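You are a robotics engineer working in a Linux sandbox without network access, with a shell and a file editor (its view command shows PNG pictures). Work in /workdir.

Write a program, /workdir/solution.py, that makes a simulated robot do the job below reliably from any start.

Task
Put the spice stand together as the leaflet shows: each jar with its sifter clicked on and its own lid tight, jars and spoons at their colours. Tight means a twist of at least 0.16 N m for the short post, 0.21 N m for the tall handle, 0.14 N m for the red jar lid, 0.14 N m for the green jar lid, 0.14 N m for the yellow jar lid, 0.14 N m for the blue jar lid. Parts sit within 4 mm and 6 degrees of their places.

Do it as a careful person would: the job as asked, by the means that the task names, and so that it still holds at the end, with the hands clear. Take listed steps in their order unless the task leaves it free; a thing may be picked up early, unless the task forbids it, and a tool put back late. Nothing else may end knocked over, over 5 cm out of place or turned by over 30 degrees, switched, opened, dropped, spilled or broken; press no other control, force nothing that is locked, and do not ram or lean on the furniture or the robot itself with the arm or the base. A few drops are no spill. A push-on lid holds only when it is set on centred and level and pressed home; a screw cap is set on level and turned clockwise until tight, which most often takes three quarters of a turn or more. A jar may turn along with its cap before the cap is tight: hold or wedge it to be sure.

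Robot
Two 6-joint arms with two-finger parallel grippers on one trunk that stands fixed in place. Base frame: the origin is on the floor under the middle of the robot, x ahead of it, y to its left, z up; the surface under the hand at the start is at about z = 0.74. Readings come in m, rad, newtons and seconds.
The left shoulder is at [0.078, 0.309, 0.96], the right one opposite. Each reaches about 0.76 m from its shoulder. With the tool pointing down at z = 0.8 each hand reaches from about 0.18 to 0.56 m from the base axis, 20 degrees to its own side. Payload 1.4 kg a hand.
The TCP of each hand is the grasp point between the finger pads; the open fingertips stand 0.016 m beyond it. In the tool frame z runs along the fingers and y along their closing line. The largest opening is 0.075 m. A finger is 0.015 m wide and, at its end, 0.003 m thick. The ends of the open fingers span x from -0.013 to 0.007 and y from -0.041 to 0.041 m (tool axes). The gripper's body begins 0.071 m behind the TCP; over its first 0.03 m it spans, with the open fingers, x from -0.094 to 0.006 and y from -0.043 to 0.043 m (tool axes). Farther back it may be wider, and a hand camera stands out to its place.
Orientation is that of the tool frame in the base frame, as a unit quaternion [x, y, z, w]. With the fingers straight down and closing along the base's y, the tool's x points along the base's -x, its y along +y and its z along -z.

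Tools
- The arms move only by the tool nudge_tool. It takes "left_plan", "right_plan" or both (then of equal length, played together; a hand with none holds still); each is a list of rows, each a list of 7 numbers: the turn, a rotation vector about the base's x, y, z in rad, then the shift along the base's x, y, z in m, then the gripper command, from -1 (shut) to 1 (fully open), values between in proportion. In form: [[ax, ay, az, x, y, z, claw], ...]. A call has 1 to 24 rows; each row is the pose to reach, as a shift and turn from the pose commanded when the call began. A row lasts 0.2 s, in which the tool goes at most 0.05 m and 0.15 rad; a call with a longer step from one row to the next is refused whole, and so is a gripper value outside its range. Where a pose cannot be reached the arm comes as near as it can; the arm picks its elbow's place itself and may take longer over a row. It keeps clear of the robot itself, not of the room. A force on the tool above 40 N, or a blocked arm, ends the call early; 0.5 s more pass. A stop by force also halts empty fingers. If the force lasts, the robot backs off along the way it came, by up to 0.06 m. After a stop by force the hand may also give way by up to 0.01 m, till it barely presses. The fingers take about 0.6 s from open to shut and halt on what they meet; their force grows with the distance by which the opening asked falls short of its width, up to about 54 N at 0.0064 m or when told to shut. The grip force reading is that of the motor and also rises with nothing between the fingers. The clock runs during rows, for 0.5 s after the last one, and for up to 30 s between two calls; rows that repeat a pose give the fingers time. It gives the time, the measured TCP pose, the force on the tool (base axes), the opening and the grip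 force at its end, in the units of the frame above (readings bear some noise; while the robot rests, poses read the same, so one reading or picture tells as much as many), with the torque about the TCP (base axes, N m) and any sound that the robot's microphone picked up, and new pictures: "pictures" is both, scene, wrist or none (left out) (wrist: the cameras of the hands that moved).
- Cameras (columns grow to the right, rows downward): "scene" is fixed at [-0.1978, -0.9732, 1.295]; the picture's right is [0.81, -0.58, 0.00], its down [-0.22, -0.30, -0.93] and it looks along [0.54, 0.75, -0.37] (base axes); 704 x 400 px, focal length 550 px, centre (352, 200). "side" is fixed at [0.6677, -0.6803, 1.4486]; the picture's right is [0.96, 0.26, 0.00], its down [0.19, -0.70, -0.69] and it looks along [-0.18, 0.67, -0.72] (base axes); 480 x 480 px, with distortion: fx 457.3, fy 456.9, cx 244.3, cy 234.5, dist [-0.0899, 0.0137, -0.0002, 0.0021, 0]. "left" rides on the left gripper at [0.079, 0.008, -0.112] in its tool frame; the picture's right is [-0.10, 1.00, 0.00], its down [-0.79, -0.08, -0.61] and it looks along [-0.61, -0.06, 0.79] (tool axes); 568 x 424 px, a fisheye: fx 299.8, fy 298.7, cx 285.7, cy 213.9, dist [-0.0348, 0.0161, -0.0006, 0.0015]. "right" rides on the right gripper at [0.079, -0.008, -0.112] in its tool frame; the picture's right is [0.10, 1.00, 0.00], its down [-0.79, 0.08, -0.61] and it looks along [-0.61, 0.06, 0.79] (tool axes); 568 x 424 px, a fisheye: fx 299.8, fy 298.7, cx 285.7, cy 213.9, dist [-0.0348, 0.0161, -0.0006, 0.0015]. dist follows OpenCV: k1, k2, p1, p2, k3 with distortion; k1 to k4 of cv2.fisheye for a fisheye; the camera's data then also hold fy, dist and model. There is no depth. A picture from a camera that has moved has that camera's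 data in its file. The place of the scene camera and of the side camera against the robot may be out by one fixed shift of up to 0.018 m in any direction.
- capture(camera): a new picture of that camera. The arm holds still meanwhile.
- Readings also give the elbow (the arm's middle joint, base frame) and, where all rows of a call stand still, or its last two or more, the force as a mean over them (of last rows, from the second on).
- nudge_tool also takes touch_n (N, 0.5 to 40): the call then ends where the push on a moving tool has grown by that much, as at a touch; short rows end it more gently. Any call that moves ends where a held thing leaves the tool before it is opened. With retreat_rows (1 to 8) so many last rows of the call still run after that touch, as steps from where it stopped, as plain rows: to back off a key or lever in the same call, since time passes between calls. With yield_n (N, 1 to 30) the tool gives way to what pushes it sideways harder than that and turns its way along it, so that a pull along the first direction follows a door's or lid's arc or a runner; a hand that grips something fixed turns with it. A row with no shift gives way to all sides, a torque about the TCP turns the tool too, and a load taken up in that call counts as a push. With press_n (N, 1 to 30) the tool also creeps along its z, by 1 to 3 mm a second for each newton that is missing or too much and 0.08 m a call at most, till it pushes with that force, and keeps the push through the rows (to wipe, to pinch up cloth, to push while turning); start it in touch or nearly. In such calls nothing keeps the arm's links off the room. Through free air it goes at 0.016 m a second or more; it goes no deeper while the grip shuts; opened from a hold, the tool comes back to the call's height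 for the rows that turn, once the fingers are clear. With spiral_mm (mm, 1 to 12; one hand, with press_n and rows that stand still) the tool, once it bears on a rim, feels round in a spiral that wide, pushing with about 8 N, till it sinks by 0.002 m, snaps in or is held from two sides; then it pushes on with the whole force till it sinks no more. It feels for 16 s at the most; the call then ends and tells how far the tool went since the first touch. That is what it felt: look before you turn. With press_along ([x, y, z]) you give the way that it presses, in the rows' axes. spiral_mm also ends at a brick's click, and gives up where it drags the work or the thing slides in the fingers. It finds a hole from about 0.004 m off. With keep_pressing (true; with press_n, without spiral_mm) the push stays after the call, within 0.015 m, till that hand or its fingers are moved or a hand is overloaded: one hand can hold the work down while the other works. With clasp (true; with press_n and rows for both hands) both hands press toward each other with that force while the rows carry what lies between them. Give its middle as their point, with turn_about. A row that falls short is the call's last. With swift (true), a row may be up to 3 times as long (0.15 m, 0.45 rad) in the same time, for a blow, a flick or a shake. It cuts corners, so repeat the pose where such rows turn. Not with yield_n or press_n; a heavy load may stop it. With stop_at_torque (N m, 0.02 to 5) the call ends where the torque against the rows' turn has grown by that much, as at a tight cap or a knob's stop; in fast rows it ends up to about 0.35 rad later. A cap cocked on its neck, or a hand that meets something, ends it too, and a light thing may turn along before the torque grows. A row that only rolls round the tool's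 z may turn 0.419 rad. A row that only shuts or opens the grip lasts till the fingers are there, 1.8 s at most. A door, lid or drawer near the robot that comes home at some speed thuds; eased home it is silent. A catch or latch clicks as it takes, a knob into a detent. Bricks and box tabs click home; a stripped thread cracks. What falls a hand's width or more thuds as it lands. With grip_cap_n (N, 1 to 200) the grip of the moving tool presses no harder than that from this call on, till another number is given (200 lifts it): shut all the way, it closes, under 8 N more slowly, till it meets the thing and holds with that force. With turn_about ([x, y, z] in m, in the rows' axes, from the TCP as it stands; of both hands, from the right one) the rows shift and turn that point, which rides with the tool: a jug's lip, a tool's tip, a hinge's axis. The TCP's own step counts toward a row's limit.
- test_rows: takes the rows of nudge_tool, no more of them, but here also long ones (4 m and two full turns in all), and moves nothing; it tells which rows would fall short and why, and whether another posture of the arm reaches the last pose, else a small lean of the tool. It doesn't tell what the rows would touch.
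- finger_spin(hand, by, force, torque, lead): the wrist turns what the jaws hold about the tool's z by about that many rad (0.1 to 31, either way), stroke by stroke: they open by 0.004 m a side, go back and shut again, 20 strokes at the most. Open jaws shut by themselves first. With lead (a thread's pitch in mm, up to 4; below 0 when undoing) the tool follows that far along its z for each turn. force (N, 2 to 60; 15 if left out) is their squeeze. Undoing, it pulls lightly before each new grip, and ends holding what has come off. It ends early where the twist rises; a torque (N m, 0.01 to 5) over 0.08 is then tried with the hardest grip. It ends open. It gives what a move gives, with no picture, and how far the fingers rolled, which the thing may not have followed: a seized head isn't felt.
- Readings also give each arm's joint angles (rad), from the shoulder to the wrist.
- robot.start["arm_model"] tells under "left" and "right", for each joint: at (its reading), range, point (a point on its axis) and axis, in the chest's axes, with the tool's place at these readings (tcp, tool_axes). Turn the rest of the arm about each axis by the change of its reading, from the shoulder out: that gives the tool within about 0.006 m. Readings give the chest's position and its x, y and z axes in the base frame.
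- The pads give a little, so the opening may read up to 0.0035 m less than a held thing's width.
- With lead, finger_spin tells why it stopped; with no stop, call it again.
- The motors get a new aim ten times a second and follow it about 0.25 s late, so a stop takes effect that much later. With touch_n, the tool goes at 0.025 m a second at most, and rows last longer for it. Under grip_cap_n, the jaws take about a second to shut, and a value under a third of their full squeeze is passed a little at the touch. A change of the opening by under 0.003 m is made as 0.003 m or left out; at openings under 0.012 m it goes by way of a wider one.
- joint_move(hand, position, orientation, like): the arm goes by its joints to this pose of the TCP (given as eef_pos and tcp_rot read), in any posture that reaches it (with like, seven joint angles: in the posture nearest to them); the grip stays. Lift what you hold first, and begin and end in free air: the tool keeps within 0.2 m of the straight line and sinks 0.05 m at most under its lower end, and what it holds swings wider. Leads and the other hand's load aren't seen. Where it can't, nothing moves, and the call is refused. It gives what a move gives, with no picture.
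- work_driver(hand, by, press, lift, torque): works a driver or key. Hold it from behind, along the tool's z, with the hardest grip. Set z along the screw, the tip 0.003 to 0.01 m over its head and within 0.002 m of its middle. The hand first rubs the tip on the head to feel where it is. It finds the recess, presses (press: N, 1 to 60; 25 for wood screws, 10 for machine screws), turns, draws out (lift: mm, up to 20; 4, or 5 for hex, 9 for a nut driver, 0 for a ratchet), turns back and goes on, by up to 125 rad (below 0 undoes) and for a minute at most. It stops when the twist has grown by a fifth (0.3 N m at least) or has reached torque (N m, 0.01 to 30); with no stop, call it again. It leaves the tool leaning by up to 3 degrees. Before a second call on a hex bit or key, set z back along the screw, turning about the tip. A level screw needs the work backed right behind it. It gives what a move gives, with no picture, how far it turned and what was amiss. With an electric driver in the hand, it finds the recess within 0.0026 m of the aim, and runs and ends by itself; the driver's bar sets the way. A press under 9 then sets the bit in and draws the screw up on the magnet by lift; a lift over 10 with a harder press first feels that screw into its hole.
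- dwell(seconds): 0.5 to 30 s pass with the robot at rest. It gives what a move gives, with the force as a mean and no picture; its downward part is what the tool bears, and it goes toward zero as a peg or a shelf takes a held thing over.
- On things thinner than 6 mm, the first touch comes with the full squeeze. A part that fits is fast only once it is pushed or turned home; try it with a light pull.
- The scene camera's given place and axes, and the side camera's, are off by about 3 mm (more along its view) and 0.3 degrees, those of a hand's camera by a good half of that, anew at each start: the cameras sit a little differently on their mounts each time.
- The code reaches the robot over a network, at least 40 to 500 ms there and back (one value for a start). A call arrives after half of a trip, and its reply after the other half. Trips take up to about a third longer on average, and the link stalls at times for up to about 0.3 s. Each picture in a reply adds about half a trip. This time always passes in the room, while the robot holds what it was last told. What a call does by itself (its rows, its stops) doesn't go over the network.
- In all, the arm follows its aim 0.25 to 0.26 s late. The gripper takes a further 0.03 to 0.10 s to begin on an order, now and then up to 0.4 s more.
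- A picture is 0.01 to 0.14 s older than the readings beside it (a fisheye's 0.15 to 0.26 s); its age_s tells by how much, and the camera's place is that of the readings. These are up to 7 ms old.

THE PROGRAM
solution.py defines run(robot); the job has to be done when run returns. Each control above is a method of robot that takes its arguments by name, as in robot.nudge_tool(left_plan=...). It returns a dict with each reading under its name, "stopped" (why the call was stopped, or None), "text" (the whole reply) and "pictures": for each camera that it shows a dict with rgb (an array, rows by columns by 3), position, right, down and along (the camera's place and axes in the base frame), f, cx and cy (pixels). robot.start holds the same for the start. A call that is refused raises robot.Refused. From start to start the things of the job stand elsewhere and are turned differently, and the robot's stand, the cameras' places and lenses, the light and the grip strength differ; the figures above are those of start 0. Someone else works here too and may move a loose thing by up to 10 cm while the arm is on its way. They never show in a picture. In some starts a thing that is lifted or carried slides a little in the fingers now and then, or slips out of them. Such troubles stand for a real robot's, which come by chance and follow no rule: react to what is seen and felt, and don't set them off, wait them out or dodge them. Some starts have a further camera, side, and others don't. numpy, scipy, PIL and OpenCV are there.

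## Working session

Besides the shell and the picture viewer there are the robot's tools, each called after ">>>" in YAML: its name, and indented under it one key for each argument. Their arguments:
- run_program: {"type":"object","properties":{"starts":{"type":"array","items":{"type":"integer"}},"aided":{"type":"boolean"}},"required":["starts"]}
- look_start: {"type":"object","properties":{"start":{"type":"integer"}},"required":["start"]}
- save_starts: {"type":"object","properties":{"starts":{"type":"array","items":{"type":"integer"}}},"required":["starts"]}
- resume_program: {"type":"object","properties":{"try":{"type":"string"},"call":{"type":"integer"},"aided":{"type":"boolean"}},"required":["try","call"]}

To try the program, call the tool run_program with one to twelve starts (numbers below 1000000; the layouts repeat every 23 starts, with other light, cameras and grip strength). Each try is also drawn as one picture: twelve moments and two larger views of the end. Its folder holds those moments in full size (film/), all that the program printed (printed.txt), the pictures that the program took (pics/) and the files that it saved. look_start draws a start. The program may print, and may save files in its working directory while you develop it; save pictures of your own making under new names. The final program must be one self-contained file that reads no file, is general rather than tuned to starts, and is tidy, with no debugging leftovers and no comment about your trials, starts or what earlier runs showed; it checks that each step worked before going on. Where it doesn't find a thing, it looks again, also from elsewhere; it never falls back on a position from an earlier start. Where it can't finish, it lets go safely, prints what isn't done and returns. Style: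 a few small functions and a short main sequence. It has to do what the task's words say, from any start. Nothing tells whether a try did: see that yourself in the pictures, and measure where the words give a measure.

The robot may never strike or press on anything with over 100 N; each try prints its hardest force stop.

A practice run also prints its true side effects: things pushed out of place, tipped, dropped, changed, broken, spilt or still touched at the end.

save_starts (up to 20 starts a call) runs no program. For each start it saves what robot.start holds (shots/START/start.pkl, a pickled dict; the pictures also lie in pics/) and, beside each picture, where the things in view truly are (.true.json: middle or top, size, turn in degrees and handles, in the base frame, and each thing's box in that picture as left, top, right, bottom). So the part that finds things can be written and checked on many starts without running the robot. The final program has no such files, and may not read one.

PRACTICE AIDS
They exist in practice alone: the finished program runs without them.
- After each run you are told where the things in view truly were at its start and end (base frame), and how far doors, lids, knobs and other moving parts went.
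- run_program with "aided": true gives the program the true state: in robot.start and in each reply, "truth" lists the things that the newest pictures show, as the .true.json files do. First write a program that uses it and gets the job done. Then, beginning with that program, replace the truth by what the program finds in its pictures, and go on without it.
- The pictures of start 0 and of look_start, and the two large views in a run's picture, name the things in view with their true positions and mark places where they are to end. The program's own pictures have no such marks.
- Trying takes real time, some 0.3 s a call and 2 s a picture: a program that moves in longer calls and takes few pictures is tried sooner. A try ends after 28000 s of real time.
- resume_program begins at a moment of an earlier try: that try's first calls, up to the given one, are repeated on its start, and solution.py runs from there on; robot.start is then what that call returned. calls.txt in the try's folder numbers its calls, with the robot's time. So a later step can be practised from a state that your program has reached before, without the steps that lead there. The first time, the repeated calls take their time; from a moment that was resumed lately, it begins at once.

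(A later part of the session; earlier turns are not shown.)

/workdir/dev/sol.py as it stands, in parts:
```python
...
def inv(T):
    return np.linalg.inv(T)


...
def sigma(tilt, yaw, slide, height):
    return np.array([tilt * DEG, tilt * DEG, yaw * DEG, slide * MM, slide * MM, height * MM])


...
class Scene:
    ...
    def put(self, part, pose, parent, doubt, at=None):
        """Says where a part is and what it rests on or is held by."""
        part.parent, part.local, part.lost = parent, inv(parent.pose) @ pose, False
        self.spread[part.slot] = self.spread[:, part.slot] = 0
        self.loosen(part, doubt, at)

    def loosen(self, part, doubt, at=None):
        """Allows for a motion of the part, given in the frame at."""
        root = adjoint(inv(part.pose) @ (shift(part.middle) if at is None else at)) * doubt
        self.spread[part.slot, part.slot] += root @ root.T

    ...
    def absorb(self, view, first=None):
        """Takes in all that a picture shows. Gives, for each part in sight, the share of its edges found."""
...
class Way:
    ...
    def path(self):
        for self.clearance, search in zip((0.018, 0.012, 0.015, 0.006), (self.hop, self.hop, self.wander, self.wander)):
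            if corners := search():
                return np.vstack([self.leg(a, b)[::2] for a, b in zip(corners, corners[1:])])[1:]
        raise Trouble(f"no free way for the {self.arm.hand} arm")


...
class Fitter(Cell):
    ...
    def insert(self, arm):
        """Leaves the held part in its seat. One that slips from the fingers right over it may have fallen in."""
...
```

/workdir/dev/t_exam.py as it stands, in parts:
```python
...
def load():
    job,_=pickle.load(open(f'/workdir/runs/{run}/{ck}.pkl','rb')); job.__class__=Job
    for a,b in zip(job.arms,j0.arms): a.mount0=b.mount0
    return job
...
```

```bash
cd /workdir && cat src/e_arm.py src/g_hands.py
```

```text
# ---------------------------------------------------------------- moving an arm

GIVE = 1.13 / np.array([80, 80, 80, 10, 10, 10])            # rad between a joint and its aim for each N m
DRAG = np.array([5, 16, 9, 8, 9, 6]) / 1000                 # rad by which a moving motor trails its aim
BACKLASH = np.array([2.5, 0.9, 0.3, 0.3, 1.3, 0.7]) / 1000  # rad by which a moving link trails its motor
OPEN = 75 * MM


class Trouble(Exception):
    """A step did not go as planned."""


def stride(A, B):
    """The way from one pose to another, in the longest rows that the robot takes."""
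    return np.maximum(norm(B[..., :3, 3] - A[..., :3, 3]) / 0.045, norm(rotvec(inv(A) @ B)) / 0.135)


def between(A, B, count):
    """Poses on the straight line from A to B."""
    share = np.arange(1, count + 1)[:, None] / count
    return frame(A[:3, :3] @ turn(share * rotvec(inv(A) @ B)), A[:3, 3] + share * (B - A)[:3, 3])


class Arm:
    """One arm. Its true joint angles differ from the readings q by the backlash and by the calibration in error."""
    parent = None

    def __init__(self, robot, hand):
        self.robot, self.hand, self.side = robot, hand, 1 if hand == "left" else -1
        self.error, self.lean, self.seen_at = np.zeros(24), np.zeros(6), np.full(6, 9.0)
        self.q, self.bias, self.opening, self.load = None, np.zeros(6), OPEN, None
        self.width, self.origin, self.snapped = 0, None, False
        self.read(robot.start)
        self.aim = self.q

    def read(self, reply):
        q = np.delete(reply[self.hand + "_joint angles"], 2)
        point = fk(self.side, q)[:3, 3]
        J = jacobian(self.side, q, point)
        q = q + J.T @ np.linalg.solve(J @ J.T + 0.15 ** 2 * np.eye(3), reply[self.hand + "_eef_pos"] - point)
        if self.q is not None:
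            self.lean = np.clip(self.lean + (q - self.q) / BACKLASH, -1, 1)
        self.q, self.gap, self.reply = q, reply[self.hand + "_finger_gap"], reply
        self.snapped |= any(line.startswith("heard") and "snap" in line for line in reply["text"].splitlines())

    def fade(self, q):
        return np.exp(-norm(q - self.seen_at) / 0.4)

    def slack(self, q):
        """How the calibration changes the joint angles in this posture."""
        lever = jacobian(self.side, q, apply(fk(self.side, q), np.array([-0.04, 0, -0.1])))[2]
        return np.hstack([np.eye(6), np.diag(lever), np.eye(6) * self.fade(q)])

    def offset(self, q):
        return self.slack(q) @ self.error[:18]

    @property
    def joints(self):
        return self.q - self.lean * BACKLASH + self.offset(self.q)

    @property
    def pose(self):
        return fk(self.side, self.joints)

    def reset(self):
        """Makes the joints aim at where they are."""
        pose = fk(self.side, self.q)
        try:
            self.read(self.robot.joint_move(hand=self.hand, position=pose[:3, 3].tolist(),
                                            orientation=Rotation.from_matrix(pose[:3, :3]).as_quat().tolist(),
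                                            like=np.insert(self.q, 2, 0).tolist()))
            self.aim = ik(self.side, pose)[0]
        except self.robot.Refused:
            self.aim = self.q

    def send(self, aims, openings=None, pictures="none", **options):
        """Plays the joints' aims as rows. Gives the reason for a stop, if there was one."""
        rows, last = [], self.aim
        for q, opening in zip(np.clip(aims, *LIMITS.T), openings or [self.opening] * len(aims)):
            count = int(1.1 * stride(fk(self.side, last), fk(self.side, q)) + 1)
            rows += [[*step, 2 * opening / OPEN - 1] for step in np.linspace(last, q, count + 1)[1:]]
            last, self.opening = q, opening
        for batch in np.array_split(rows, (len(rows) + 23) // 24):
            start, poses = fk(self.side, self.aim), fk(self.side, batch[:, :6])
            plan = np.c_[rotvec(poses[:, :3, :3] @ start[:3, :3].T), (poses - start)[:, :3, 3], batch[:, 6]]
            self.read(self.robot.nudge_tool(**{self.hand + "_plan": plan.tolist()}, pictures=pictures, **options))
            if reason := self.reply["stopped"] or "out of reach" * ("out of reach" in self.reply["text"]):
                self.reset()
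                return reason
            self.aim = batch[-1, :6]
        return None

    def aims(self, path, pace=np.inf):
        """Aims that lead the joints along a path, ahead of them by their friction and backlash."""
        aims, last, lean = [], self.joints, self.lean
        for q in path:
            lean = np.clip(lean + (q - last) / 0.0007, -1, 1)
            lead = lean * (DRAG + BACKLASH) + self.bias - self.offset(q - self.error[:6])
            count = int(stride(fk(self.side, last), fk(self.side, q)) / pace + 1)
            aims += list(np.linspace(last, q, count + 1)[1:] + lead)
            last = q
        return aims

    def drive(self, path, pace=0.9):
        """Goes through free air along a path of the joints, and learns by how much it falls short."""
        aims = self.aims(path, pace)
        if self.send(aims + aims[-1:]):
            raise Trouble(f"the {self.hand} arm was stopped")
        self.bias = np.clip(self.bias + 0.4 * (path[-1] - self.joints), -0.04, 0.04)

    def glide(self, pose, pace=0.5):
        """Goes straight to a pose."""
        start = self.pose
        self.drive(ik(self.side, between(start, pose, int(stride(start, pose) / 0.4 + 1)))[0], pace)

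    def settle(self, pose, point=np.zeros(3), within=0.8 * MM):
        """Glides to a pose, and tries again till a point of the tool frame stands where it should."""
        for k in range(9):
            self.glide(pose, 0.3)
            if norm((apply(self.pose, point) - apply(pose, point)) * [1, 1, 0.4]) < within + (k / 8) ** 2 * 4 * MM:
                return
        raise Trouble(f"the {self.hand} hand does not get where it should")

    def push(self, poses, forces, point=np.zeros(3), pace=0.25, **options):
        """Goes through poses in touch with something, bearing on it with forces at a point of the tool frame."""
        forces = np.broadcast_to(forces, (len(poses), 3))
        path = ik(self.side, np.array(poses))[0]
        aims = [aim + GIVE * (force @ jacobian(self.side, q, apply(pose, point)))
                for aim, q, pose, force in zip(self.aims(path), path, poses, forces)]
        count = int(stride(fk(self.side, self.aim), fk(self.side, aims[0])) / pace + 1)
        return self.send([*np.linspace(self.aim, aims[0], count + 1)[1:], *aims[1:], aims[-1]], **options)

    @property
    def force(self):
        return np.array(self.reply[self.hand + "_force"])

    def moment(self, axis):
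        """The torque that the hand meets about an upright axis through this point."""
        return self.reply[self.hand + "_moment"][2] + np.cross(self.pose[:3, 3] - axis, self.force)[2]

    def relax(self):
        """Stops bearing on anything."""
        self.send([self.q + self.bias] * 2)

    def jaws(self, opening, force=None):
        self.opening = opening
        self.send([self.aim] * 3, **({"grip_cap_n": force} if force else {}))

    def picture(self):
        self.send([self.aim], pictures="wrist")
        return View(self, self.reply["pictures"][self.hand])


# ---------------------------------------------------------------- looking and handling

PARK = (0.24, 0.34, 1.0, 0, 0, 0)       # x, y to the arm's own side, z, heading from outward, pitch, roll
LOOKOUTS = [(0.28, 0.20, 1.00, 0, 0, 0), (0.38, 0.29, 1.02, 0, 0.35, 0.5), (0.48, 0.22, 1.00, 0, 0.55, -0.4),
            (0.48, 0.08, 0.99, 0, 0.5, 0.3), (0.37, 0.03, 0.98, -0.5, 0.35, -0.3), (0.27, 0.06, 0.99, 0, 0.05, 0.9),
            (0.38, 0.16, 0.97, 1.0, 0.35, 0), (0.38, 0.16, 0.97, -0.8, 0.3, -0.6)]


def lookout(arm, x, y, z, yaw, pitch, roll):
    heading = np.arctan2(y - 0.3, x - 0.06) + yaw
    return tool_pose([x, arm.side * y, z], arm.side * heading, pitch, arm.side * roll)


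class Cell:
    """The two arms, what they know of the table, and what they can do on it."""

    def __init__(self, robot):
        self.robot, self.arms = robot, [Arm(robot, hand) for hand in ("left", "right")]
        self.scene = Scene(self.arms)
        self.planner = Planner(self.scene)
        self.core, self.tours = self.planner.hull, 0
        self.suspects, self.fresh, self.stale, self.upset = set(), set(), False, False

    def tour(self):
        """Pictures of the table from both hands, each time from somewhat different places."""
        views = []
        for arm in self.arms:
            for place in [] if arm.load else LOOKOUTS:
                whim = self.planner.random.uniform(-1, 1, 6) * [0.03, 0.03, 0.01, 0.2, 0.05, 0.3] * (self.tours > 0)
                pose = lookout(arm, *(place + whim))
                q, spare = ik(arm.side, pose)
                if spare > 0.05 and self.planner.gap(arm, q[None], OPEN)[0] > 0.015:
                    self.travel(arm, pose)
                    views.append(arm.picture())
        self.tours += 1
        return views

    def survey(self):
        """Looks the table over, calibrates the arms and finds the parts."""
        scene, planner = self.scene, self.planner
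        for arm in self.arms:
            arm.reset()
        views = self.tour()
        scene.calibrate(views)
        for count in (10, 18, 20):
            for part in scene.all[:count]:
                if part.lost:
                    self.find(part, views)
            for view in views:
                scene.absorb(view)
            if not scene.known:
                raise Trouble("no part is in sight")
            planner.hull = patch(scene.known)
            self.core = patch([part for part in scene.known if part.round])
        if scene.plate.found:
            planner.taboo.append((scene.plate.middle, 0.1))
        for _ in range(3):
            if any(part.lost for part in scene.all if part.kind not in ("spoon", "sifter")):
                self.search()

    def search(self):
        """Looks the table over again for parts that are missing, have moved, or have not been seen clearly."""
        self.stale = False
        views = self.tour()
        shares = {part: 0 for part in self.scene.all if part.lost and part.parent not in (None, *self.arms)}
        for part in shares:
            part.lost = False
        for view in views:
            for part, share in self.scene.absorb(view).items():
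                shares[part] = max(share, shares.get(part, 0))
        for part in self.scene.known:
            part.lost = shares.get(part, 1) < 0.5 and not part.seated
        for part in self.scene.all:
            if part.vague and all(part is not arm.load for arm in self.arms):
                self.find(part, views)

    def find(self, part, views):
        """Finds a part in the pictures, unless an earlier find was clearer. A mounted plate stands for the base."""
        if part.wooden:
            return self.find_wooden(part, views)
        scene = self.scene
        sought = scene.plate if part is scene.base and scene.plate.seated else part
        evidence, pose = scene.find(sought, views, outside(self.planner.hull, GRID).max(-1) < 0.13)
        if sought is not part:
            pose = pose @ inv(sought.pose) @ part.pose
            pose = scene.table.spot(pose[:3, 3], rotvec(pose)[2])
        if evidence > max(part.evidence * (not part.lost), 0.27) or (part.lost and not part.socketed):
            scene.put(part, pose, scene.table, sigma(4, 3, 3, 3) if part.kind == "plate" else sigma(0.2, 4, 3, 0.2))
            part.evidence, part.lost = evidence, evidence < (0.5 if part.kind == "sifter" else 0.27)

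    def find_wooden(self, part, views):
        """Wood is hard to tell from the table: looks closely at one likely place after another, the old one first."""
        scene, old, ruled_out, views = self.scene, (part.parent, part.local), [], list(views)
        areas = [outside(self.core, GRID).max(-1) < 0.13] * 5 + [outside(self.planner.hull, GRID).max(-1) < 0.05] * 2
        if part.parent not in (None, *self.arms):
            areas = [around(part.middle, 0.13)] * 2 + areas[2:]
        if part.parent is scene.table and self.examine(part, scene.settled(part, part.pose), views):
            return
        for area in areas:
            for place in ruled_out:
                area = area & ~around(place, 0.025)
            _, pose = scene.find(part, views, area, ruled_out)
            if self.examine(part, pose, views):
                return
            ruled_out.append(apply(pose, part.height / 2 * Z))
        part.parent, part.local = old

    def close_views(self, part):
        """Pictures of a part from three sides. They are taken in for all else, while this part counts as lost."""
        views = []
        for arm, tool in self.planner.vantages(part, 3):
            self.travel(arm, tool)
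            views.append(arm.picture())
        part.lost = True
        for view in views:
            self.notice(view)
        return views

    def examine(self, part, pose, views):
        """Whether close pictures, which are added to the views, show a wooden part at about this place."""
        scene = self.scene
        scene.put(part, pose, scene.table, sigma(0.2, 6, 8, 0.2))
        middle, close = shift(part.middle), self.close_views(part)
        views += close
        poses = [pose, middle @ about(Z, np.pi) @ inv(middle) @ pose,
                 scene.find(part, close, around(middle[:3, 3], 0.03))[1]]
        pose = scene.best_fit(part, poses, close, (sigma(0, 6, 8, 0), sigma(0, 2, 2, 0)))
        scene.put(part, scene.settled(part, pose), scene.table, sigma(0.2, 4, 3, 0.2))
        support = sum(scene.absorb(view, part).get(part, 0.42) - 0.52 for view in close)
        part.evidence, part.lost = 1, support <= 0 or scene.overlaps(part, part.pose)
        return not part.lost

    def parking(self, arm):
        """The pose in which a hand waits; its load keeps its tilt."""
        pose = lookout(arm, *PARK)
        if not arm.load:
            return pose
        spots = shift(pose[:3, 3] + np.outer([0.03, 0.09, 0.15], X))
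        poses = (spots[:, None] @ SPINS @ frame(arm.pose[:3, :3])).reshape(-1, 4, 4)
        q, spare = ik(arm.side, poses)
        unfit = (spare < 0.1) | (self.planner.gap(arm, q, arm.gap) < 0.02)
        return poses[(norm(q - ik(arm.side, pose)[0]) + 99 * unfit).argmin()]

    def travel(self, arm, pose):
        """Takes a hand to a pose by a free way, with the other arm out of it."""
        for other in self.arms:
            if other is not arm and stride(other.pose, parked := self.parking(other)) > 1 + bool(other.load):
                other.drive(Way(self.planner, other, ik(other.side, parked)[0]).path())
        arm.drive(Way(self.planner, arm, ik(arm.side, pose)[0]).path())

    def notice(self, view, first=None):
        """Takes in a picture, and notes loose parts that seem gone."""
        support = self.scene.absorb(view, first)
        gone = {part for part, share in support.items() if share < 0.25 and part.parent is self.scene.table
                and norm(part.middle - view.tool[:3, 3]) < (0.35 if part.kind in ("jar", "base") else 0.15)}
        self.stale |= not gone <= self.suspects
        self.suspects |= gone
        self.fresh |= support.keys()
        return support

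    def look(self, arm, part, unseen=0):
        """Takes a picture. Gives the share of this part's edges that are where they should be."""
        if arm.load:
            self.scene.loosen(arm.load, np.array([0.15, 0.3, 0.15, 0.3, 0.1, 0.3]) * np.repeat([DEG, MM], 3), arm.pose)
        return self.notice(arm.picture(), part).get(part, unseen)

    def inspect(self, part, good=lambda: True):
        """Looks at a part from up to three sides, till it is seen well. Gives the best share of its edges found."""
        seen = 0
        for arm, tool in self.planner.vantages(part, 3):
            self.travel(arm, tool)
            if part.seated:
                self.scene.jostle(part)
            seen = max(seen, share := self.look(arm, part))
            if share >= 0.5 and good():
                break
        return seen

    def watch(self, arm, pose):
        """Looks for each loose jar that could have been moved to where the hand is going."""
        centres, radii = arm_balls(arm.side, ik(arm.side, pose)[0], OPEN)
        low = centres[centres[:, 2] - radii < SKY - 0.01]
        for jar in self.scene.jars if len(low) and getattr(arm.load, "kind", None) != "jar" else []:
            if jar.found and jar.loose and jar not in self.fresh and jar.distance(low).min() < 0.11:
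                for _, tool in self.planner.vantages(jar, 1, [arm]):
                    self.travel(arm, tool)
                    self.look(arm, jar)

    def descend(self, arm, part, pose):
        """Comes down to the pose that the function gives, once a look from above has shown that all is as it was."""
        seen, self.fresh = 0, set()
        for rise in self.planner.descent(arm, pose()):
            self.travel(arm, shift(rise * Z) @ pose())
            seen = self.check_load(arm) if arm.load else self.look(arm, part)
            if rise:
                self.watch(arm, pose() @ shift(0.03 * Z))
            if self.stale:
                raise Trouble("something has been moved")
        return seen

    def opening(self, arm, part, tool, width):
        """The widest useful opening that keeps the fingers off the neighbours."""
        others = [other for other in self.scene.known if other is not part]
        q = ik(arm.side, tool @ shift(np.outer([0, -0.02, -0.04], Z)))[0]
        for play in (0.012, 0.008):
            gaps = self.planner.part_gaps(others, *arm_balls(arm.side, q, min(width + 2 * play, OPEN)))
            if gaps.min() > 3 * MM and aim_gap(arm, q, width + 2 * play).min() > 0:
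                return min(width + 2 * play, OPEN)
        return width + 2 * PLAY

    def reach_for(self, arm, part, tool, width):
        """Brings the open fingers round a part, looking at it on the way. Where the closing line slants,
        they narrow step by step to stay over the table, and close gently, the upper one first."""
        arm.opening = self.opening(arm, part, part.pose @ tool, width)
        for inspected in (False, True):
            seen = self.descend(arm, part, lambda: part.pose @ tool @ shift(-0.06 * Z))
            arm.glide(part.pose @ tool @ shift(-0.02 * Z))
            if self.look(arm, part, seen) >= 0.36 or inspected:
                break
            arm.glide(arm.pose @ shift(-0.04 * Z))
            if self.inspect(part) < 0.36:
                part.lost = not part.seated
                raise Trouble(f"the {part.name} is not where it was")
        pose = part.pose @ tool
        short, slant = pose @ shift(-self.planner.shortfall(arm, pose, width) * Z), pose[2, 1]
        if abs(slant) < 0.15:
            arm.settle(short, within=1.3 * MM)
            return
        arm.settle(pose @ shift(-0.02 * Z), within=2 * MM)
        arm.jaws(width + 2 * PLAY)
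        arm.settle(short @ shift(-0.003 * Z), within=1.3 * MM)
        self.look(arm, part)
        arm.jaws(width + 1.2 * PLAY)
        arm.settle(part.pose @ tool @ shift(-np.sign(slant) * MM * Y), within=1.3 * MM)
        arm.jaws(0, 6)

    def pick(self, move):
        """Takes a part and lifts it."""
        arm, part, scene = move.arm, move.part, self.scene
        ways = grips(part.kind, part.colour)
        width, point = ways.widths[move.grip], ways.points[move.grip]
        self.reach_for(arm, part, move.tool, width)
        arm.jaws(0, GRIPS[part.kind][3])
        if not -4.5 * MM < arm.gap - width < 3 * MM:
            self.stale = True
            raise Trouble(f"the fingers missed the {part.name}")
        arm.origin, local = part.pose, inv(arm.pose) @ part.pose
        axis, point = local[:3, 2], apply(local, point)
        square = frame(turn(np.cross(axis, unit(axis * [1, 0, 1]))))
        local = shift(point * [1, 0, 1]) @ square @ shift(-point) @ local
        doubt = np.array([0.7, 1, 0.7, 0.8, 0.3, 0.8] if part.round and not part.lying else [1, 2, 1, 1.5, 0.3, 1.5])
        scene.put(part, arm.pose @ local, arm, doubt * np.repeat([DEG, MM], 3), arm.pose @ shift(point))
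        if not part.round:
            scene.loosen(part, sigma(0, 5, 0, 0), part.pose @ shift(ways.points[move.grip]))
        arm.load, arm.width, part.seated = part, width, False
        arm.glide(shift(0.03 * Z) @ arm.pose, 0.3)
        self.check_load(arm)

    def check_load(self, arm):
        """Measures how a part sits in the fingers, and notices if it has left them."""
        part = arm.load
        seen = self.look(arm, part, 0.4)
        if arm.gap < arm.width - 5 * MM:
            arm.load, part.lost, self.stale = None, True, True
            raise Trouble(f"the {part.name} has left the fingers")
        return seen

    def let_go(self, arm, width):
        """Opens the fingers and draws them back."""
        arm.jaws(min(width + 2 * PLAY, OPEN))
        arm.load, arm.bias = None, arm.bias * 0
        arm.glide(arm.pose @ shift(-0.05 * Z), 0.3)

    def spins(self, arm, goal, rise):
        """The tool poses, in the goal's frame, in which the held part could be brought there, and their costs."""
        part = arm.load
        tools = (SPINS if part.spins(goal) else about(Z, np.arange(-1, 2) * 0.1 * (goal[2, 2] > 0.7))) @ inv(part.local)
        costs = self.planner.rate(arm, part, goal @ tools, np.full(len(tools), arm.width), rise, np.inf, 0, 3 * MM)
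        return tools, np.minimum(costs, 99)

    def spin_for(self, arm, goal, rise):
        tools, costs = self.spins(arm, goal, rise)
        if costs.min() == 99:
            raise Trouble(f"the {arm.load.name} cannot be put there as it is held")
        return tools[costs.argmin()]

    @staticmethod
    def fitted(arm, tool):
        """The tool pose nearest to this one that puts the held part exactly on the goal's axis."""
        D = tool @ arm.load.local
        return about(Z, np.arctan2(D[1, 0] - D[0, 1], D[0, 0] + D[1, 1])) @ inv(arm.load.local)

    def set_down(self, arm, goal, over=0):
        """Puts the held part on the table, or lets go of it a little over it."""
        part, scene = arm.load, self.scene
        tool = self.spin_for(arm, shift(over * Z) @ goal, 0.03)
        self.descend(arm, part, lambda: shift((over + 0.03) * Z) @ goal @ self.fitted(arm, tool))
        goal = shift((over + (scene.settled(part, goal) - goal)[2, 3]) * Z) @ goal
        arm.glide(shift(0.004 * Z) @ goal @ self.fitted(arm, tool), 0.3)
        arm.push([shift(-0.001 * Z) @ goal @ self.fitted(arm, tool)], -2.0 * Z)
        arm.relax()
        scene.put(part, scene.settled(part, part.pose), scene.table, sigma(0.2, 5, 3, 0.2))
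        self.let_go(arm, arm.width)
        self.stale |= self.look(arm, part) < 0.36

    def draw(self, move, force):
        """Slides a part that the hand grips or bears on along the table, and notes where it should then be."""
        arm, part, start = move.arm, move.part, move.arm.pose
        step = (move.goal - part.pose)[:3, 3] * [1, 1, 0]
        poses = between(start, shift(step) @ start, int(norm(step) / (4 * MM)) + 1)
        stopped = arm.push(poses, force[0] * unit(step) - force[1] * Z)
        arm.relax()
        gone = shift((arm.pose - start)[:3, 3] * [1, 1, 0])
        self.scene.put(part, gone @ part.pose, self.scene.table, sigma(0.1, 5, 4, 0.1))
        if stopped:
            raise Trouble(f"the {part.name} does not slide")

    def slide_base(self, move):
        """Slides the base by its stud."""
        arm, width = move.arm, grips("base", None).widths[move.grip]
        self.reach_for(arm, move.part, move.tool, width)
        arm.jaws(0, GRIPS["base"][3])
        if abs(arm.gap - width) > 4.5 * MM:
            raise Trouble("the fingers missed the stud of the base")
        self.draw(move, (5, -1))
        self.let_go(arm, width)
        self.stale |= self.look(arm, move.part) < 0.5

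    def pull(self, move):
        """Draws a part that is too far off to be gripped nearer with the fingertips."""
        arm, part = move.arm, move.part
        arm.jaws(0, GRIPS["press"][3])
        step = move.goal @ inv(part.pose)
        self.descend(arm, part, lambda: shift(0.015 * Z) @ step @ part.pose @ move.tool)
        arm.settle(shift(0.012 * Z) @ part.pose @ move.tool, within=2 * MM)
        self.look(arm, part)
        arm.push([shift(-0.004 * Z) @ part.pose @ move.tool], -3 * Z, 16 * MM * Z)
        self.draw(move, (1.5, 3))
        arm.glide(shift(0.03 * Z) @ arm.pose)
        arm.jaws(OPEN)
        self.stale |= self.look(arm, part) < 0.5

    def carry_out(self, move):
        """Brings a part to another place on the table."""
        if move.part is self.scene.base:
            self.slide_base(move)
        elif move.grip is None:
            self.pull(move)
        else:
            self.pick(move)
            self.set_down(move.arm, move.goal)
```

```bash
cd /workdir && ls runs/051_start132 | head -30; cat dev/hook.py; cat solution.py; cat dev/wrapper.py
```

```text
calls.txt
ck_1443.pkl
ck_1500.pkl
ck_1534.pkl
ck_1563.pkl
film
film.png
log.txt
pics
printed.txt
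solution.py
sp_1480.pkl
sp_1500.pkl
sp_1510.pkl
sp_1534.pkl
sp_1543.pkl
sp_1563.pkl
sp_1574.pkl
sp_1594.pkl
v
"""development only: logging, overlays, checkpoints"""
import os,pickle,time,sys
import sol
from sol import *
cv2.setNumThreads(1)
np.set_printoptions(precision=1,suppress=True,linewidth=200)
class Counted:
    def __init__(s,robot,n=0): s._r=robot; s.Refused=robot.Refused; s.start=robot.start; s.n=n; s.last=robot.start; s.truth=robot.start.get('truth'); s.t=robot.start['time_s']
    def __getattr__(s,name):
        if name.startswith('_'): raise AttributeError(name)
        def call(**kw):
            if time.time()-T0>LIMIT: log('GAVE UP for time'); raise TimeoutError
            t0=time.time(); r=getattr(s._r,name)(**kw); CLOCK['pic' if r.get('pictures') else 'move']+=time.time()-t0; s.n+=1; s.last=r; s.t=r.get('time_s',s.t)
            if r.get('truth') and r.get('pictures'): s.truth=r['truth']
            extra=[l for l in r['text'].split('\n') if l and not l.startswith(('left_','right_','chest','time_s','left j','right j')) and 'picture' not in l and 'stops so far' not in l and 'camera' not in l]
            if extra or r['stopped']: log('  robot:',r['stopped'] or '',*[l[:200] for l in extra if l not in str(r['stopped'])])
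            return r
        return call
LIMIT=3*3600; ROBOT=None; CLOCK={'pic':0,'move':0}; T0=time.time()
import resource
def clock(): return 'real %.0f cpu %.0f pics %.0f moves %.0f MB %.0f'%(time.time()-T0,time.process_time(),CLOCK['pic'],CLOCK['move'],resource.getrusage(0).ru_maxrss/1024)
def log(*a): print(f'[{ROBOT.n} {ROBOT.t:.0f}s]',*a,flush=True)
def overlay(sc,v,sup,zoom=1.5):
    im=cv2.resize(v.rgb[...,::-1],None,fx=zoom,fy=zoom,interpolation=cv2.INTER_CUBIC)
    for p in sup:
        o=Outline(v,p,p.pose,sc.rods(but=p))
        if not len(o): continue
        off,f=o.edges()
        for u,g in zip(o.pixels,f&(abs(off)<1.3)): cv2.circle(im,tuple(((u+.5)*zoom*8-4).astype(int).tolist()),7,(255,255,0) if g else (255,0,255),-1,shift=3)
        cv2.putText(im,'%.2f'%sup[p],tuple((o.pixels.mean(0)*zoom).astype(int).tolist()),0,.4,(0,0,0),1)
    return im
_absorb=Scene.absorb
def absorb(self,view,first=None):
    before=first.pose if first is not None and first.found else None
    sup=_absorb(self,view,first); os.makedirs('v',exist_ok=True)
    if first is not None or VERBOSE:
        im=overlay(self,view,sup); cv2.putText(im,f'{ROBOT.n} {first.name if first else ""}',(5,20),0,.7,(0,0,255),2)
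        cv2.imwrite(f'v/{ROBOT.n:04d}.jpg',im,[1,85])
        if before is not None: log('  look',first.name,'%.2f'%sup.get(first,-1),'moved',(first.pose-before)[:3,3]*1e3,'%.1fdeg'%np.degrees(np.arccos(min(1,first.pose[:3,2]@before[:3,2]))),'low:',*[f'{p.name} {s:.2f}' for p,s in sup.items() if s<.5 and p is not first])
    return sup
VERBOSE=False
Scene.absorb=absorb
def checkpoint(cell,tag):
    rb=cell.robot; cell.robot=None
    keep=[(a.robot,a.reply) for a in cell.arms]
    for a in cell.arms: a.robot=a.reply=None
    pickle.dump((cell,ROBOT.n),open(f'ck_{tag}.pkl','wb'))
    for a,(r,p) in zip(cell.arms,keep): a.robot,a.reply=r,p
    cell.robot=rb
def begin(robot,ck=None):
    global ROBOT
    if ck:
        cell,n=pickle.load(open(f'/workdir/runs/{ck}.pkl','rb')); ROBOT=Counted(robot,n)
        for a in cell.arms: a.robot=ROBOT; a.read(robot.start)
        cell.__class__=Job; cell.robot=ROBOT; cell.suspects=set(); cell.fresh=set()
        for p in cell.scene.all: p.shape=Shape(p.kind,p.colour); p.__dict__.setdefault('evidence',1)
        return cell
    ROBOT=Counted(robot); return Job(ROBOT)
def truth(name):
    return [t for t in (ROBOT.truth or []) if name in t['name']]
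def describe(m):
    g=grips(m.part.kind,m.part.colour); T=m.part.pose@m.tool; ac=lambda c:np.degrees(np.arccos(min(1,c)))
    return '%s %s %s t%.0f p%.0f i%.0f -> %s %s'%(m.arm.hand[0],m.part.name,'PULL' if m.grip is None else 'h%.0f'%(g.points[m.grip][2]*1e3),ac(-m.tool[2,2])*np.sign(m.tool[2,0]),ac(-T[2,2]),np.degrees(np.arcsin(abs(T[2,1]))),'up' if m.goal[2,2]>.7 else 'lying',m.goal[:2,3].round(2).tolist())
def exerted(arm,at,moved=0):
    """force and torque about the point at, from the joints' deflection"""
    w=np.linalg.solve(screws(arm.side,arm.q).T,STIFFNESS*(arm.aim-arm.q-arm.bias-DRAG*moved))
    return w[3:],w[:3]-np.cross(at,w[3:])
def rel(arm,seat):
    D=inv(seat)@arm.load.pose; return 'at %s tilt %.1f'%(D[:3,3]*1e3,np.degrees(np.arccos(min(1,D[2,2]))))
_put_away=Job.put_away
def put_away(self,arm): log('PUT AWAY',arm.load.name); _put_away(self,arm)
Job.put_away=put_away
_settle=Arm.settle
def settle(self,pose,point=np.zeros(3),*a,**kw):
    n=ROBOT.n; _settle(self,pose,point,*a,**kw); log('  settle',ROBOT.n-n,(apply(self.pose,point)-apply(pose,point))*1e3,'bias',self.bias*1e3,'spare %.2f'%ik(self.side,pose)[1])
Arm.settle=settle
def rims(sc,v,p):
    """median miss (mm, outward) of each rim and flank of a part"""
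    o=Outline(v,p,p.pose,sc.rods(but=p),400); off,f=o.edges(5.); J=np.einsum('mi,mij->mj',o.normal,o.slope)[:,3:]; mm=off/norm(J)*1e3
    flank=abs(o.rows[:,5])>.5; key=np.c_[norm(o.rows[:,:2])*1e3,np.where(flank,-1,o.rows[:,2]*1e3),np.where(flank,np.sign(o.normal[:,0]),np.where(abs(J[:,2])>.4*norm(J),np.sign(J[:,2]),0))].round()
    return ' | '.join('r%d z%d %+d: %.1f (%d/%d)'%(*k,np.median(mm[m&f]) if (m&f).any() else 9,(m&f).sum(),m.sum()) for k in np.unique(key,axis=0) for m in [(key==k).all(1)] if m.sum()>2)
def orbit(c,arm,p,views):
    for yaw,pitch,roll,d in views:
        h=np.arctan2(*(p.middle-shoulder(arm.side))[1::-1])+yaw; T=tool_pose(p.middle,h,pitch,roll)@shift(-d*Z)
        if ik(arm.side,T)[1]<.05: log('no',yaw,pitch,roll); continue
        c.travel(arm,T); v=arm.picture(); c.scene.absorb(v,p); print('   ',rims(c.scene,v,p))
_push=Arm.push
def push(self,poses,force,*a,**kw):
    why=_push(self,poses,force,*a,**kw); T=poses[-1]; pt=self.load.local[:3,3] if self.load else np.zeros(3)
    if self.load: log('  push at',(inv(self.load.place)@self.load.pose)[:3,3]*1e3,'F',self.reply[self.hand+'_force'])
    else: log('  push',np.atleast_2d(force)[-1].round(0),'off',(apply(self.pose,pt)-apply(T,pt))*1e3,'rot',np.degrees(rotvec(self.pose@inv(T))),'F',self.reply[self.hand+'_force'],'Mz %.2f'%self.reply[self.hand+'_moment'][2],'axis %.2f'%self.moment(apply(self.pose,a[0] if a else pt)))
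    return why
Arm.push=push
def brief(*names):
    return ' '.join('%s %s z%s yaw %s tilt %s;'%(t['name'],t['centre'][:2],t['foot_top_z'],t['yaw'],t['tilt']) for n in names for t in truth(n))
_find=Scene.find
def find(self,part,views,area,*a):
    e,pose=_find(self,part,views,area,*a); m=apply(pose,part.height/2*Z)
    if part.kind in('post','handle') or part.parent or e<.45: log('  find',part.name,'%.2f'%e,m[:2].round(3).tolist(),'axis %.0f'%np.degrees(np.arctan2(pose[1,2],pose[0,2])) if pose[2,2]<.7 else 'up',len(views))
    return e,pose
Scene.find=find

_next=Job.next_move
def next_move(self,part):
    m,last=_next(self,part); last and log('MOVE',describe(m)); return m,last
Job.next_move=next_move
_stroke=Planner.stroke
def stroke(self,part,*a):
    s=_stroke(self,part,*a)
    if part.seated: log('STROKE',part.name,s.arm.hand,'span %.0f tilt %.0f cost %.1f'%(np.degrees(s.span),np.degrees(np.arccos(min(1,-s.tool[2,2]))),s.cost))
    return s
Planner.stroke=stroke
_mount=Job.mount
def mount(self,part):
    log('MOUNT',part.name,clock())
    if CHECK: checkpoint(self,'%04d'%ROBOT.n)
    try: _mount(self,part)
    except (Trouble,self.robot.Refused) as e: raise
    log('DONE',part.name)
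Job.mount=mount
CHECK=True
sol.print=lambda *a: log('TROUBLE',*a)
_jaws=Arm.jaws
def jaws(self,opening,force=None):
    _jaws(self,opening,force)
    if opening==0: log('  grip %.1f F %.0f'%(self.gap*1e3,self.reply[self.hand+'_grasp_force']))
Arm.jaws=jaws
_search=Cell.search
def search(self):
    log('SEARCH'); _search(self); log('  lost:',[p.name for p in self.scene.all if not p.found])
Cell.search=search
_sits=Fitter.sits
def sits(self,arm,part,height):
    ok=_sits(self,arm,part,height)
    m=inv(part.seat)@part.local; log('CONFIRM',part.name,m[:3,3]*1e3,'tilt %.1f'%np.degrees(np.arccos(min(1,m[2,2]))),'' if ok else 'BAD'); return ok
Fitter.sits=sits
_carry=Cell.carry_out
def carry_out(self,m): log('CARRY',describe(m)); _carry(self,m)
Cell.carry_out=carry_out
_wander=Way.wander
def wander(self):
    t=time.time(); c=_wander(self); log('  wander',c and len(c),'%.1fs'%(time.time()-t)); return c
Way.wander=wander
def whole(robot,ck=None,steps=7,extra=None):
    """the job, from a checkpoint on; ends at the first part that is given up"""
    job=begin(robot,ck)
    if not ck: job.attempt(job.survey); log('SURVEY',[p.name for p in job.scene.all if not p.found],*['%s %.2f'%(p.kind,p.evidence) for p in job.scene.all],clock()); checkpoint(job,'%04ds'%ROBOT.n)
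    if extra: job.attempt(extra,job)
    if steps and not job.scene.post.seated: job.attempt(job.berth)
    for step in job.scene.steps[:steps]:
        if not all(p.done for p in step) and not job.complete(step): log('GAVE UP',*[p.name for p in step if not p.done]); break
    job.leave(); log('END',clock())
START=int(os.getcwd().split('start')[-1]) if 'start' in os.getcwd() else -1

import builtins,io
_out=[]
def quiet(fn):
    """keeps the log in log.txt, so that the tool's reply stays short"""
    def run(robot):
        f=open('log.txt','w'); old=sys.stdout; sys.stdout=f
        try: fn(robot)
        except TimeoutError: pass
        finally: sys.stdout=old; f.close(); print(*[l[:110] for l in open('log.txt') if 'TROUBLE' in l or 'GAVE' in l or 'END' in l][-12:],sep='')
    return run

def true_skew(part):
    t,p=truth(part.colour+' measuring'),truth('holder plate')
    return 'true %.0f tilt %s'%((p[0]['yaw']+180+90*COLOURS.index(part.colour)-t[0]['yaw']+180)%360-180,t[0]['tilt']) if t and p else ''
_close=Cell.close_views
def close_views(self,part):
    views=_close(self,part)
    if part.kind=='spoon':
        rb=self.robot; self.robot=None; keep=[(a.robot,a.reply) for a in self.arms]
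        for a in self.arms: a.robot=a.reply=None
        pickle.dump((self,part,views,true_skew(part)),open('sp_%04d.pkl'%ROBOT.n,'wb'))
        for a,(r,p) in zip(self.arms,keep): a.robot,a.reply=r,p
        self.robot=rb
    return views
Cell.close_views=close_views
_stands=Fitter.stands
def stands(self,part):
    ok=_stands(self,part); m=inv(part.seat)@part.local
    log('STANDS',part.name,m[:3,3]*1e3,'tilt %.1f skew %.1f'%(np.degrees(np.arccos(min(1,m[2,2]))),part.skew/DEG),true_skew(part),'' if ok else 'BAD'); return ok
Fitter.stands=stands
_swivel=Planner.swivel
def swivel(self,part):
    s=_swivel(self,part); log('SWIVEL',part.name,s.arm.hand,'width %.0f span %.0f tilt %.0f cost %.1f'%(s.width*1e3,s.span/DEG,np.degrees(np.arccos(min(1,-s.tool[2,2]))),s.cost)); return s
Planner.swivel=swivel
_let_go=Cell.let_go
def let_go(self,arm,width):
    _let_go(self,arm,width)
    for p in self.scene.spoons:
        if p.socketed and not p.done and norm(p.middle-arm.pose[:3,3])<.13: log('  let go',p.name,'skew %.1f'%(p.skew/DEG))
Cell.let_go=let_go
import sys; sys.path.insert(0,'/workdir/dev')
from hook import *
def redo(job):
    for p in job.scene.spoons: p.done=False
    for a in job.arms: a.reset()
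    log(brief('spoon','plate','lid','handle'))
run=quiet(lambda robot: whole(robot,'049_start132/ck_1441',extra=redo))
import sys; sys.path.insert(0,'/workdir/dev')
from hook import *
run=quiet(whole)
```

```bash
cd /workdir && for r in runs/049_start*; do echo "$r: $(grep -o 'low:.*' $r/log.txt | grep -oE '(red|green|blue|yellow) (lid|jar|spoon)|plate|handle|post|base' | sort | uniq -c | sort -rn | head -4 | tr '\n' ';')"; grep -h "CONFIRM.*lid" $r/log.txt | sed 's/.*CONFIRM//' | tr '\n' '|'; echo; done
```

```text
runs/049_start115:       5 green jar;      4 yellow jar;      3 green spoon;      2 blue jar;
 yellow lid [-0.   0.3  7.2] tilt 0.4 | yellow lid [ 0.1  0.6 -0.2] tilt 2.0 | blue lid [0.5 0.1 4.2] tilt 1.2 | blue lid [ 0.3  0.4 -0.1] tilt 0.8 | red lid [0.3 0.1 6.7] tilt 1.0 | red lid [0.1 0.2 0.5] tilt 0.5 | green lid [ 0.7 -0.6  6.6] tilt 0.4 | green lid [ 0.3 -0.5  0.6] tilt 0.9 |
runs/049_start118:       5 yellow spoon;      2 red jar;      1 plate;
 yellow lid [-0.6 -0.2  7.5] tilt 0.4 | yellow lid [-0.2  0.1  0.5] tilt 0.6 | blue lid [0.7 0.  4. ] tilt 0.4 | blue lid [1.8 0.2 0.9] tilt 0.6 | red lid [ 0.2 -0.   6.3] tilt 0.7 | red lid [ 0.3 -0.1  0.7] tilt 0.1 | green lid [ 0.3 -0.   6.7] tilt 0.6 | green lid [ 0.5 -0.4 -0.1] tilt 0.6 |
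runs/049_start120:       9 blue spoon;      2 yellow lid;      2 blue lid;      1 yellow spoon;
 yellow lid [-0.2 -0.1  6.5] tilt 0.5 | yellow lid [-0.1 -0.   1.1] tilt 0.7 | blue lid [ 0.  -0.   6.2] tilt 0.5 | blue lid [-0.1  0.2 -0.3] tilt 0.5 | red lid [-0.1 -0.3  6.6] tilt 0.2 | red lid [ 0.  -0.2  0.4] tilt 1.2 | green lid [0.1 0.1 7.2] tilt 0.9 | green lid [0.  0.1 0.6] tilt 0.3 |
runs/049_start121:       3 green jar;      2 blue spoon;      2 blue jar;      1 yellow lid;
 yellow lid [0.2 0.2 6.9] tilt 0.1 | yellow lid [-0.5  0.   0.8] tilt 0.6 | blue lid [-0.1 -0.2  6.3] tilt 0.2 | blue lid [-0.1  0.2  0.4] tilt 1.9 | red lid [-0.1 -0.   5.9] tilt 0.1 | red lid [-0.3 -0.4  0.5] tilt 1.2 | green lid [-0.1  0.1  6.4] tilt 0.3 | green lid [ 0.5  0.4 -0.2] tilt 0.5 |
runs/049_start124:       8 red spoon;      2 red jar;      1 yellow spoon;      1 green spoon;
 yellow lid [0.  0.3 7.3] tilt 0.4 | yellow lid [-0.2 -0.1  0.7] tilt 0.6 | blue lid [-0.2 -0.1  5.9] tilt 0.1 | blue lid [-0.4 -0.4  0.7] tilt 0.4 | red lid [ 0.2 -0.   6.3] tilt 0.8 | red lid [-0.2 -0.4  0.4] tilt 1.1 | green lid [-0.5  1.   7.7] tilt 0.8 | green lid [-0.1  0.4  0.4] tilt 0.7 |
runs/049_start126:      13 yellow spoon;      6 yellow lid;      6 post;      4 green jar;
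 yellow lid [-0.2 -0.   6.5] tilt 0.6 | yellow lid [-0.  -0.   1.2] tilt 1.0 | blue lid [0.  0.  6.4] tilt 1.0 | blue lid [0.  0.1 0.6] tilt 1.6 | red lid [ 0.3 -0.1  6.5] tilt 0.6 | red lid [-0.4  0.1 -0.2] tilt 0.3 | green lid [-0.2  0.2  6.1] tilt 0.6 | green lid [ 0.3 -0.1 -0.4] tilt 1.0 |
runs/049_start129:      11 green spoon;      7 yellow spoon;      3 green jar;      2 red jar;
 yellow lid [ 0.1 -0.1  6.8] tilt 0.5 | yellow lid [-0.6  0.3  1. ] tilt 0.8 | blue lid [-0.  -0.2  6.1] tilt 0.5 | blue lid [-0.2 -0.5  0.8] tilt 0.7 | red lid [-0.2 -0.2  6.5] tilt 0.3 | red lid [-0.8 -0.2  0.7] tilt 0.9 | green lid [ 0.5 -0.4  6.8] tilt 0.6 | green lid [ 0.5 -0.4  0.2] tilt 1.2 |
runs/049_start131:       5 green jar;      3 yellow jar;      3 blue jar;      2 green spoon;
 blue lid [-0.1 -0.2  6.1] tilt 0.6 | blue lid [-0.3 -0.4  0.7] tilt 0.7 | green lid [-0.3  1.   8.4] tilt 0.7 | green lid [0.5 2.5 0.6] tilt 0.1 | red lid [-0.3 -0.   5.3] tilt 0.3 | red lid [-0.8 -0.2 -0.1] tilt 0.6 | yellow lid [-0.  -0.   6.4] tilt 0.1 | yellow lid [0.5 0.7 0.2] tilt 1.1 |
runs/049_start132:      35 blue lid;      4 plate;      1 red spoon;      1 green jar;
 yellow lid [ 0.1 -0.1  6.4] tilt 0.2 | yellow lid [0.2 0.1 0.8] tilt 0.7 | blue lid [0.5 0.4 4.3] tilt 0.4 | blue lid [1.5 3.6 2.1] tilt 3.1 | red lid [0.1 0.3 5.9] tilt 0.4 | red lid [ 0.1 -0.   0.4] tilt 0.3 | green lid [0.  0.3 6.4] tilt 0.2 | green lid [ 0.3 -0.2 -0.2] tilt 1.2 |
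runs/049_start134:       6 post;      6 blue lid;      3 yellow spoon;      3 green spoon;
 yellow lid [0.  0.2 7.1] tilt 0.5 | yellow lid [0.3 0.3 0.1] tilt 1.2 | blue lid [0.  0.1 7.1] tilt 0.3 | blue lid [-0.3 -0.1  0.6] tilt 0.7 | red lid [ 0.2 -0.   6.7] tilt 0.6 | red lid [0.1 0.1 0.6] tilt 0.5 | green lid [0.1 0.  6.1] tilt 0.1 | green lid [ 0.2  0.  -0. ] tilt 0.3 |
runs/049_start135:       4 yellow spoon;      2 green spoon;      1 yellow jar;      1 handle;
 yellow lid [-0.   0.   6.8] tilt 0.2 | yellow lid [0.  0.1 1.8] tilt 0.8 | blue lid [-0.2 -0.2  6.4] tilt 0.3 | blue lid [-0.1  0.   0.7] tilt 1.0 | green lid [-0.3  0.5  6.8] tilt 0.4 | green lid [ 0.1  0.2 -0. ] tilt 0.9 | red lid [-0.2 -0.3  6.4] tilt 0.4 | red lid [-0.9 -0.3  0.8] tilt 1.1 |
runs/049_start137:       2 red spoon;      2 green spoon;      2 green jar;      2 blue jar;
 blue lid [-0.4 -0.5  5. ] tilt 0.5 | blue lid [-0.4 -0.6  0.8] tilt 1.2 | green lid [-0.1  0.7  6.4] tilt 0.3 | green lid [0.2 0.5 0.5] tilt 0.2 | red lid [ 0.1 -0.1  6. ] tilt 0.2 | red lid [-1.1 -0.2 -0.4] tilt 1.1 | yellow lid [ 1.6 -0.4  3.8] tilt 0.2 | yellow lid [2.1 0.2 0.3] tilt 0.5 |
```

```bash
cd /workdir && cat > dev/t_bluelid.py <<'E'
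import sys,glob; sys.path.insert(0,'/workdir/dev')
import sol, pickle
from sol import *
np.set_printoptions(precision=1,suppress=True,linewidth=200)
for f in sorted(glob.glob('runs/051_start132/sp_*.pkl')):
    cell,part,views,_=pickle.load(open(f,'rb')); sc=cell.scene; part.lost=True
    lid=sc.lids[2]; sc.put(lid,lid.place,lid.holder,sigma(3,0,2,3)); sc.loosen(lid.holder,sigma(1,0,2,0))
    s=[sc.absorb(v,lid).get(lid,-1) for v in views]
    out=[]
    for l in sc.lids:
        m=inv(l.seat)@l.local; j=inv(l.holder.seat)@l.holder.local
        out.append('%s %s t%.1f jar %s'%(l.colour,m[:3,3]*1e3,np.degrees(np.arccos(min(1,m[2,2]))),j[:3,3]*1e3))
    print(f[-8:],np.round(s,2).tolist(),out[2])
E
python3 dev/t_bluelid.py
```

```text
1480.pkl [0.96, 1.0, 0.82] blue [-0.2  0.5  1.6] t1.3 jar [-1.5 -3.1 -0.5]
1500.pkl [0.93, 0.77, 0.71] blue [-0.2 -0.1  1.6] t1.4 jar [-1.4 -1.8 -0.6]
1510.pkl [0.98, 0.63, 0.76] blue [-0.3 -0.2  1.5] t0.4 jar [-2.1 -1.  -0.6]
1534.pkl [1.0, 0.72, 0.88] blue [-0.2  0.   1.7] t0.6 jar [-1.1 -1.3 -0.6]
1543.pkl [-1.0, 0.93, 0.88] blue [-0.5 -0.8  1.4] t1.8 jar [-1.3 -1.3 -0.6]
1563.pkl [0.89, 0.83, -1.0] blue [-0.8 -0.1  1.4] t1.3 jar [-0.7 -1.3 -0.6]
1574.pkl [0.83, 0.97, 0.87] blue [ 0.  -0.5  1.6] t1.1 jar [-1.2 -0.9 -0.6]
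1594.pkl [0.95, 0.85, -1.0] blue [ 0.3 -0.   1.3] t3.2 jar [-1.3 -1.8 -0.6]
```

```bash
cd /workdir && cat dev/sheet.py; python3 dev/sheet.py 049_start132 1015 1052 3 0.6; ls runs/049_start132/v | sed -n '/101[0-9]/,/106/p'
```

```text
import sys,glob,cv2,numpy as np
# sheet.py run first last [cols] [scale]
run,a,b=sys.argv[1],int(sys.argv[2]),int(sys.argv[3]); cols=int(sys.argv[4]) if len(sys.argv)>4 else 3; sc=float(sys.argv[5]) if len(sys.argv)>5 else .6
ims=[cv2.resize(cv2.imread(f),None,fx=sc,fy=sc,interpolation=cv2.INTER_AREA) for f in sorted(glob.glob(f'/workdir/runs/{run}/v/*.jpg')) if a<=int(f[-8:-4])<=b][:16]
ims+=[ims[0]*0]*(-len(ims)%cols)
cv2.imwrite('/workdir/pics/sheet.jpg',np.vstack([np.hstack(ims[i:i+cols]) for i in range(0,len(ims),cols)]))
1015.jpg
1023.jpg
1031.jpg
1041.jpg
1052.jpg
1054.jpg
1056.jpg
1058.jpg
1066.jpg
```

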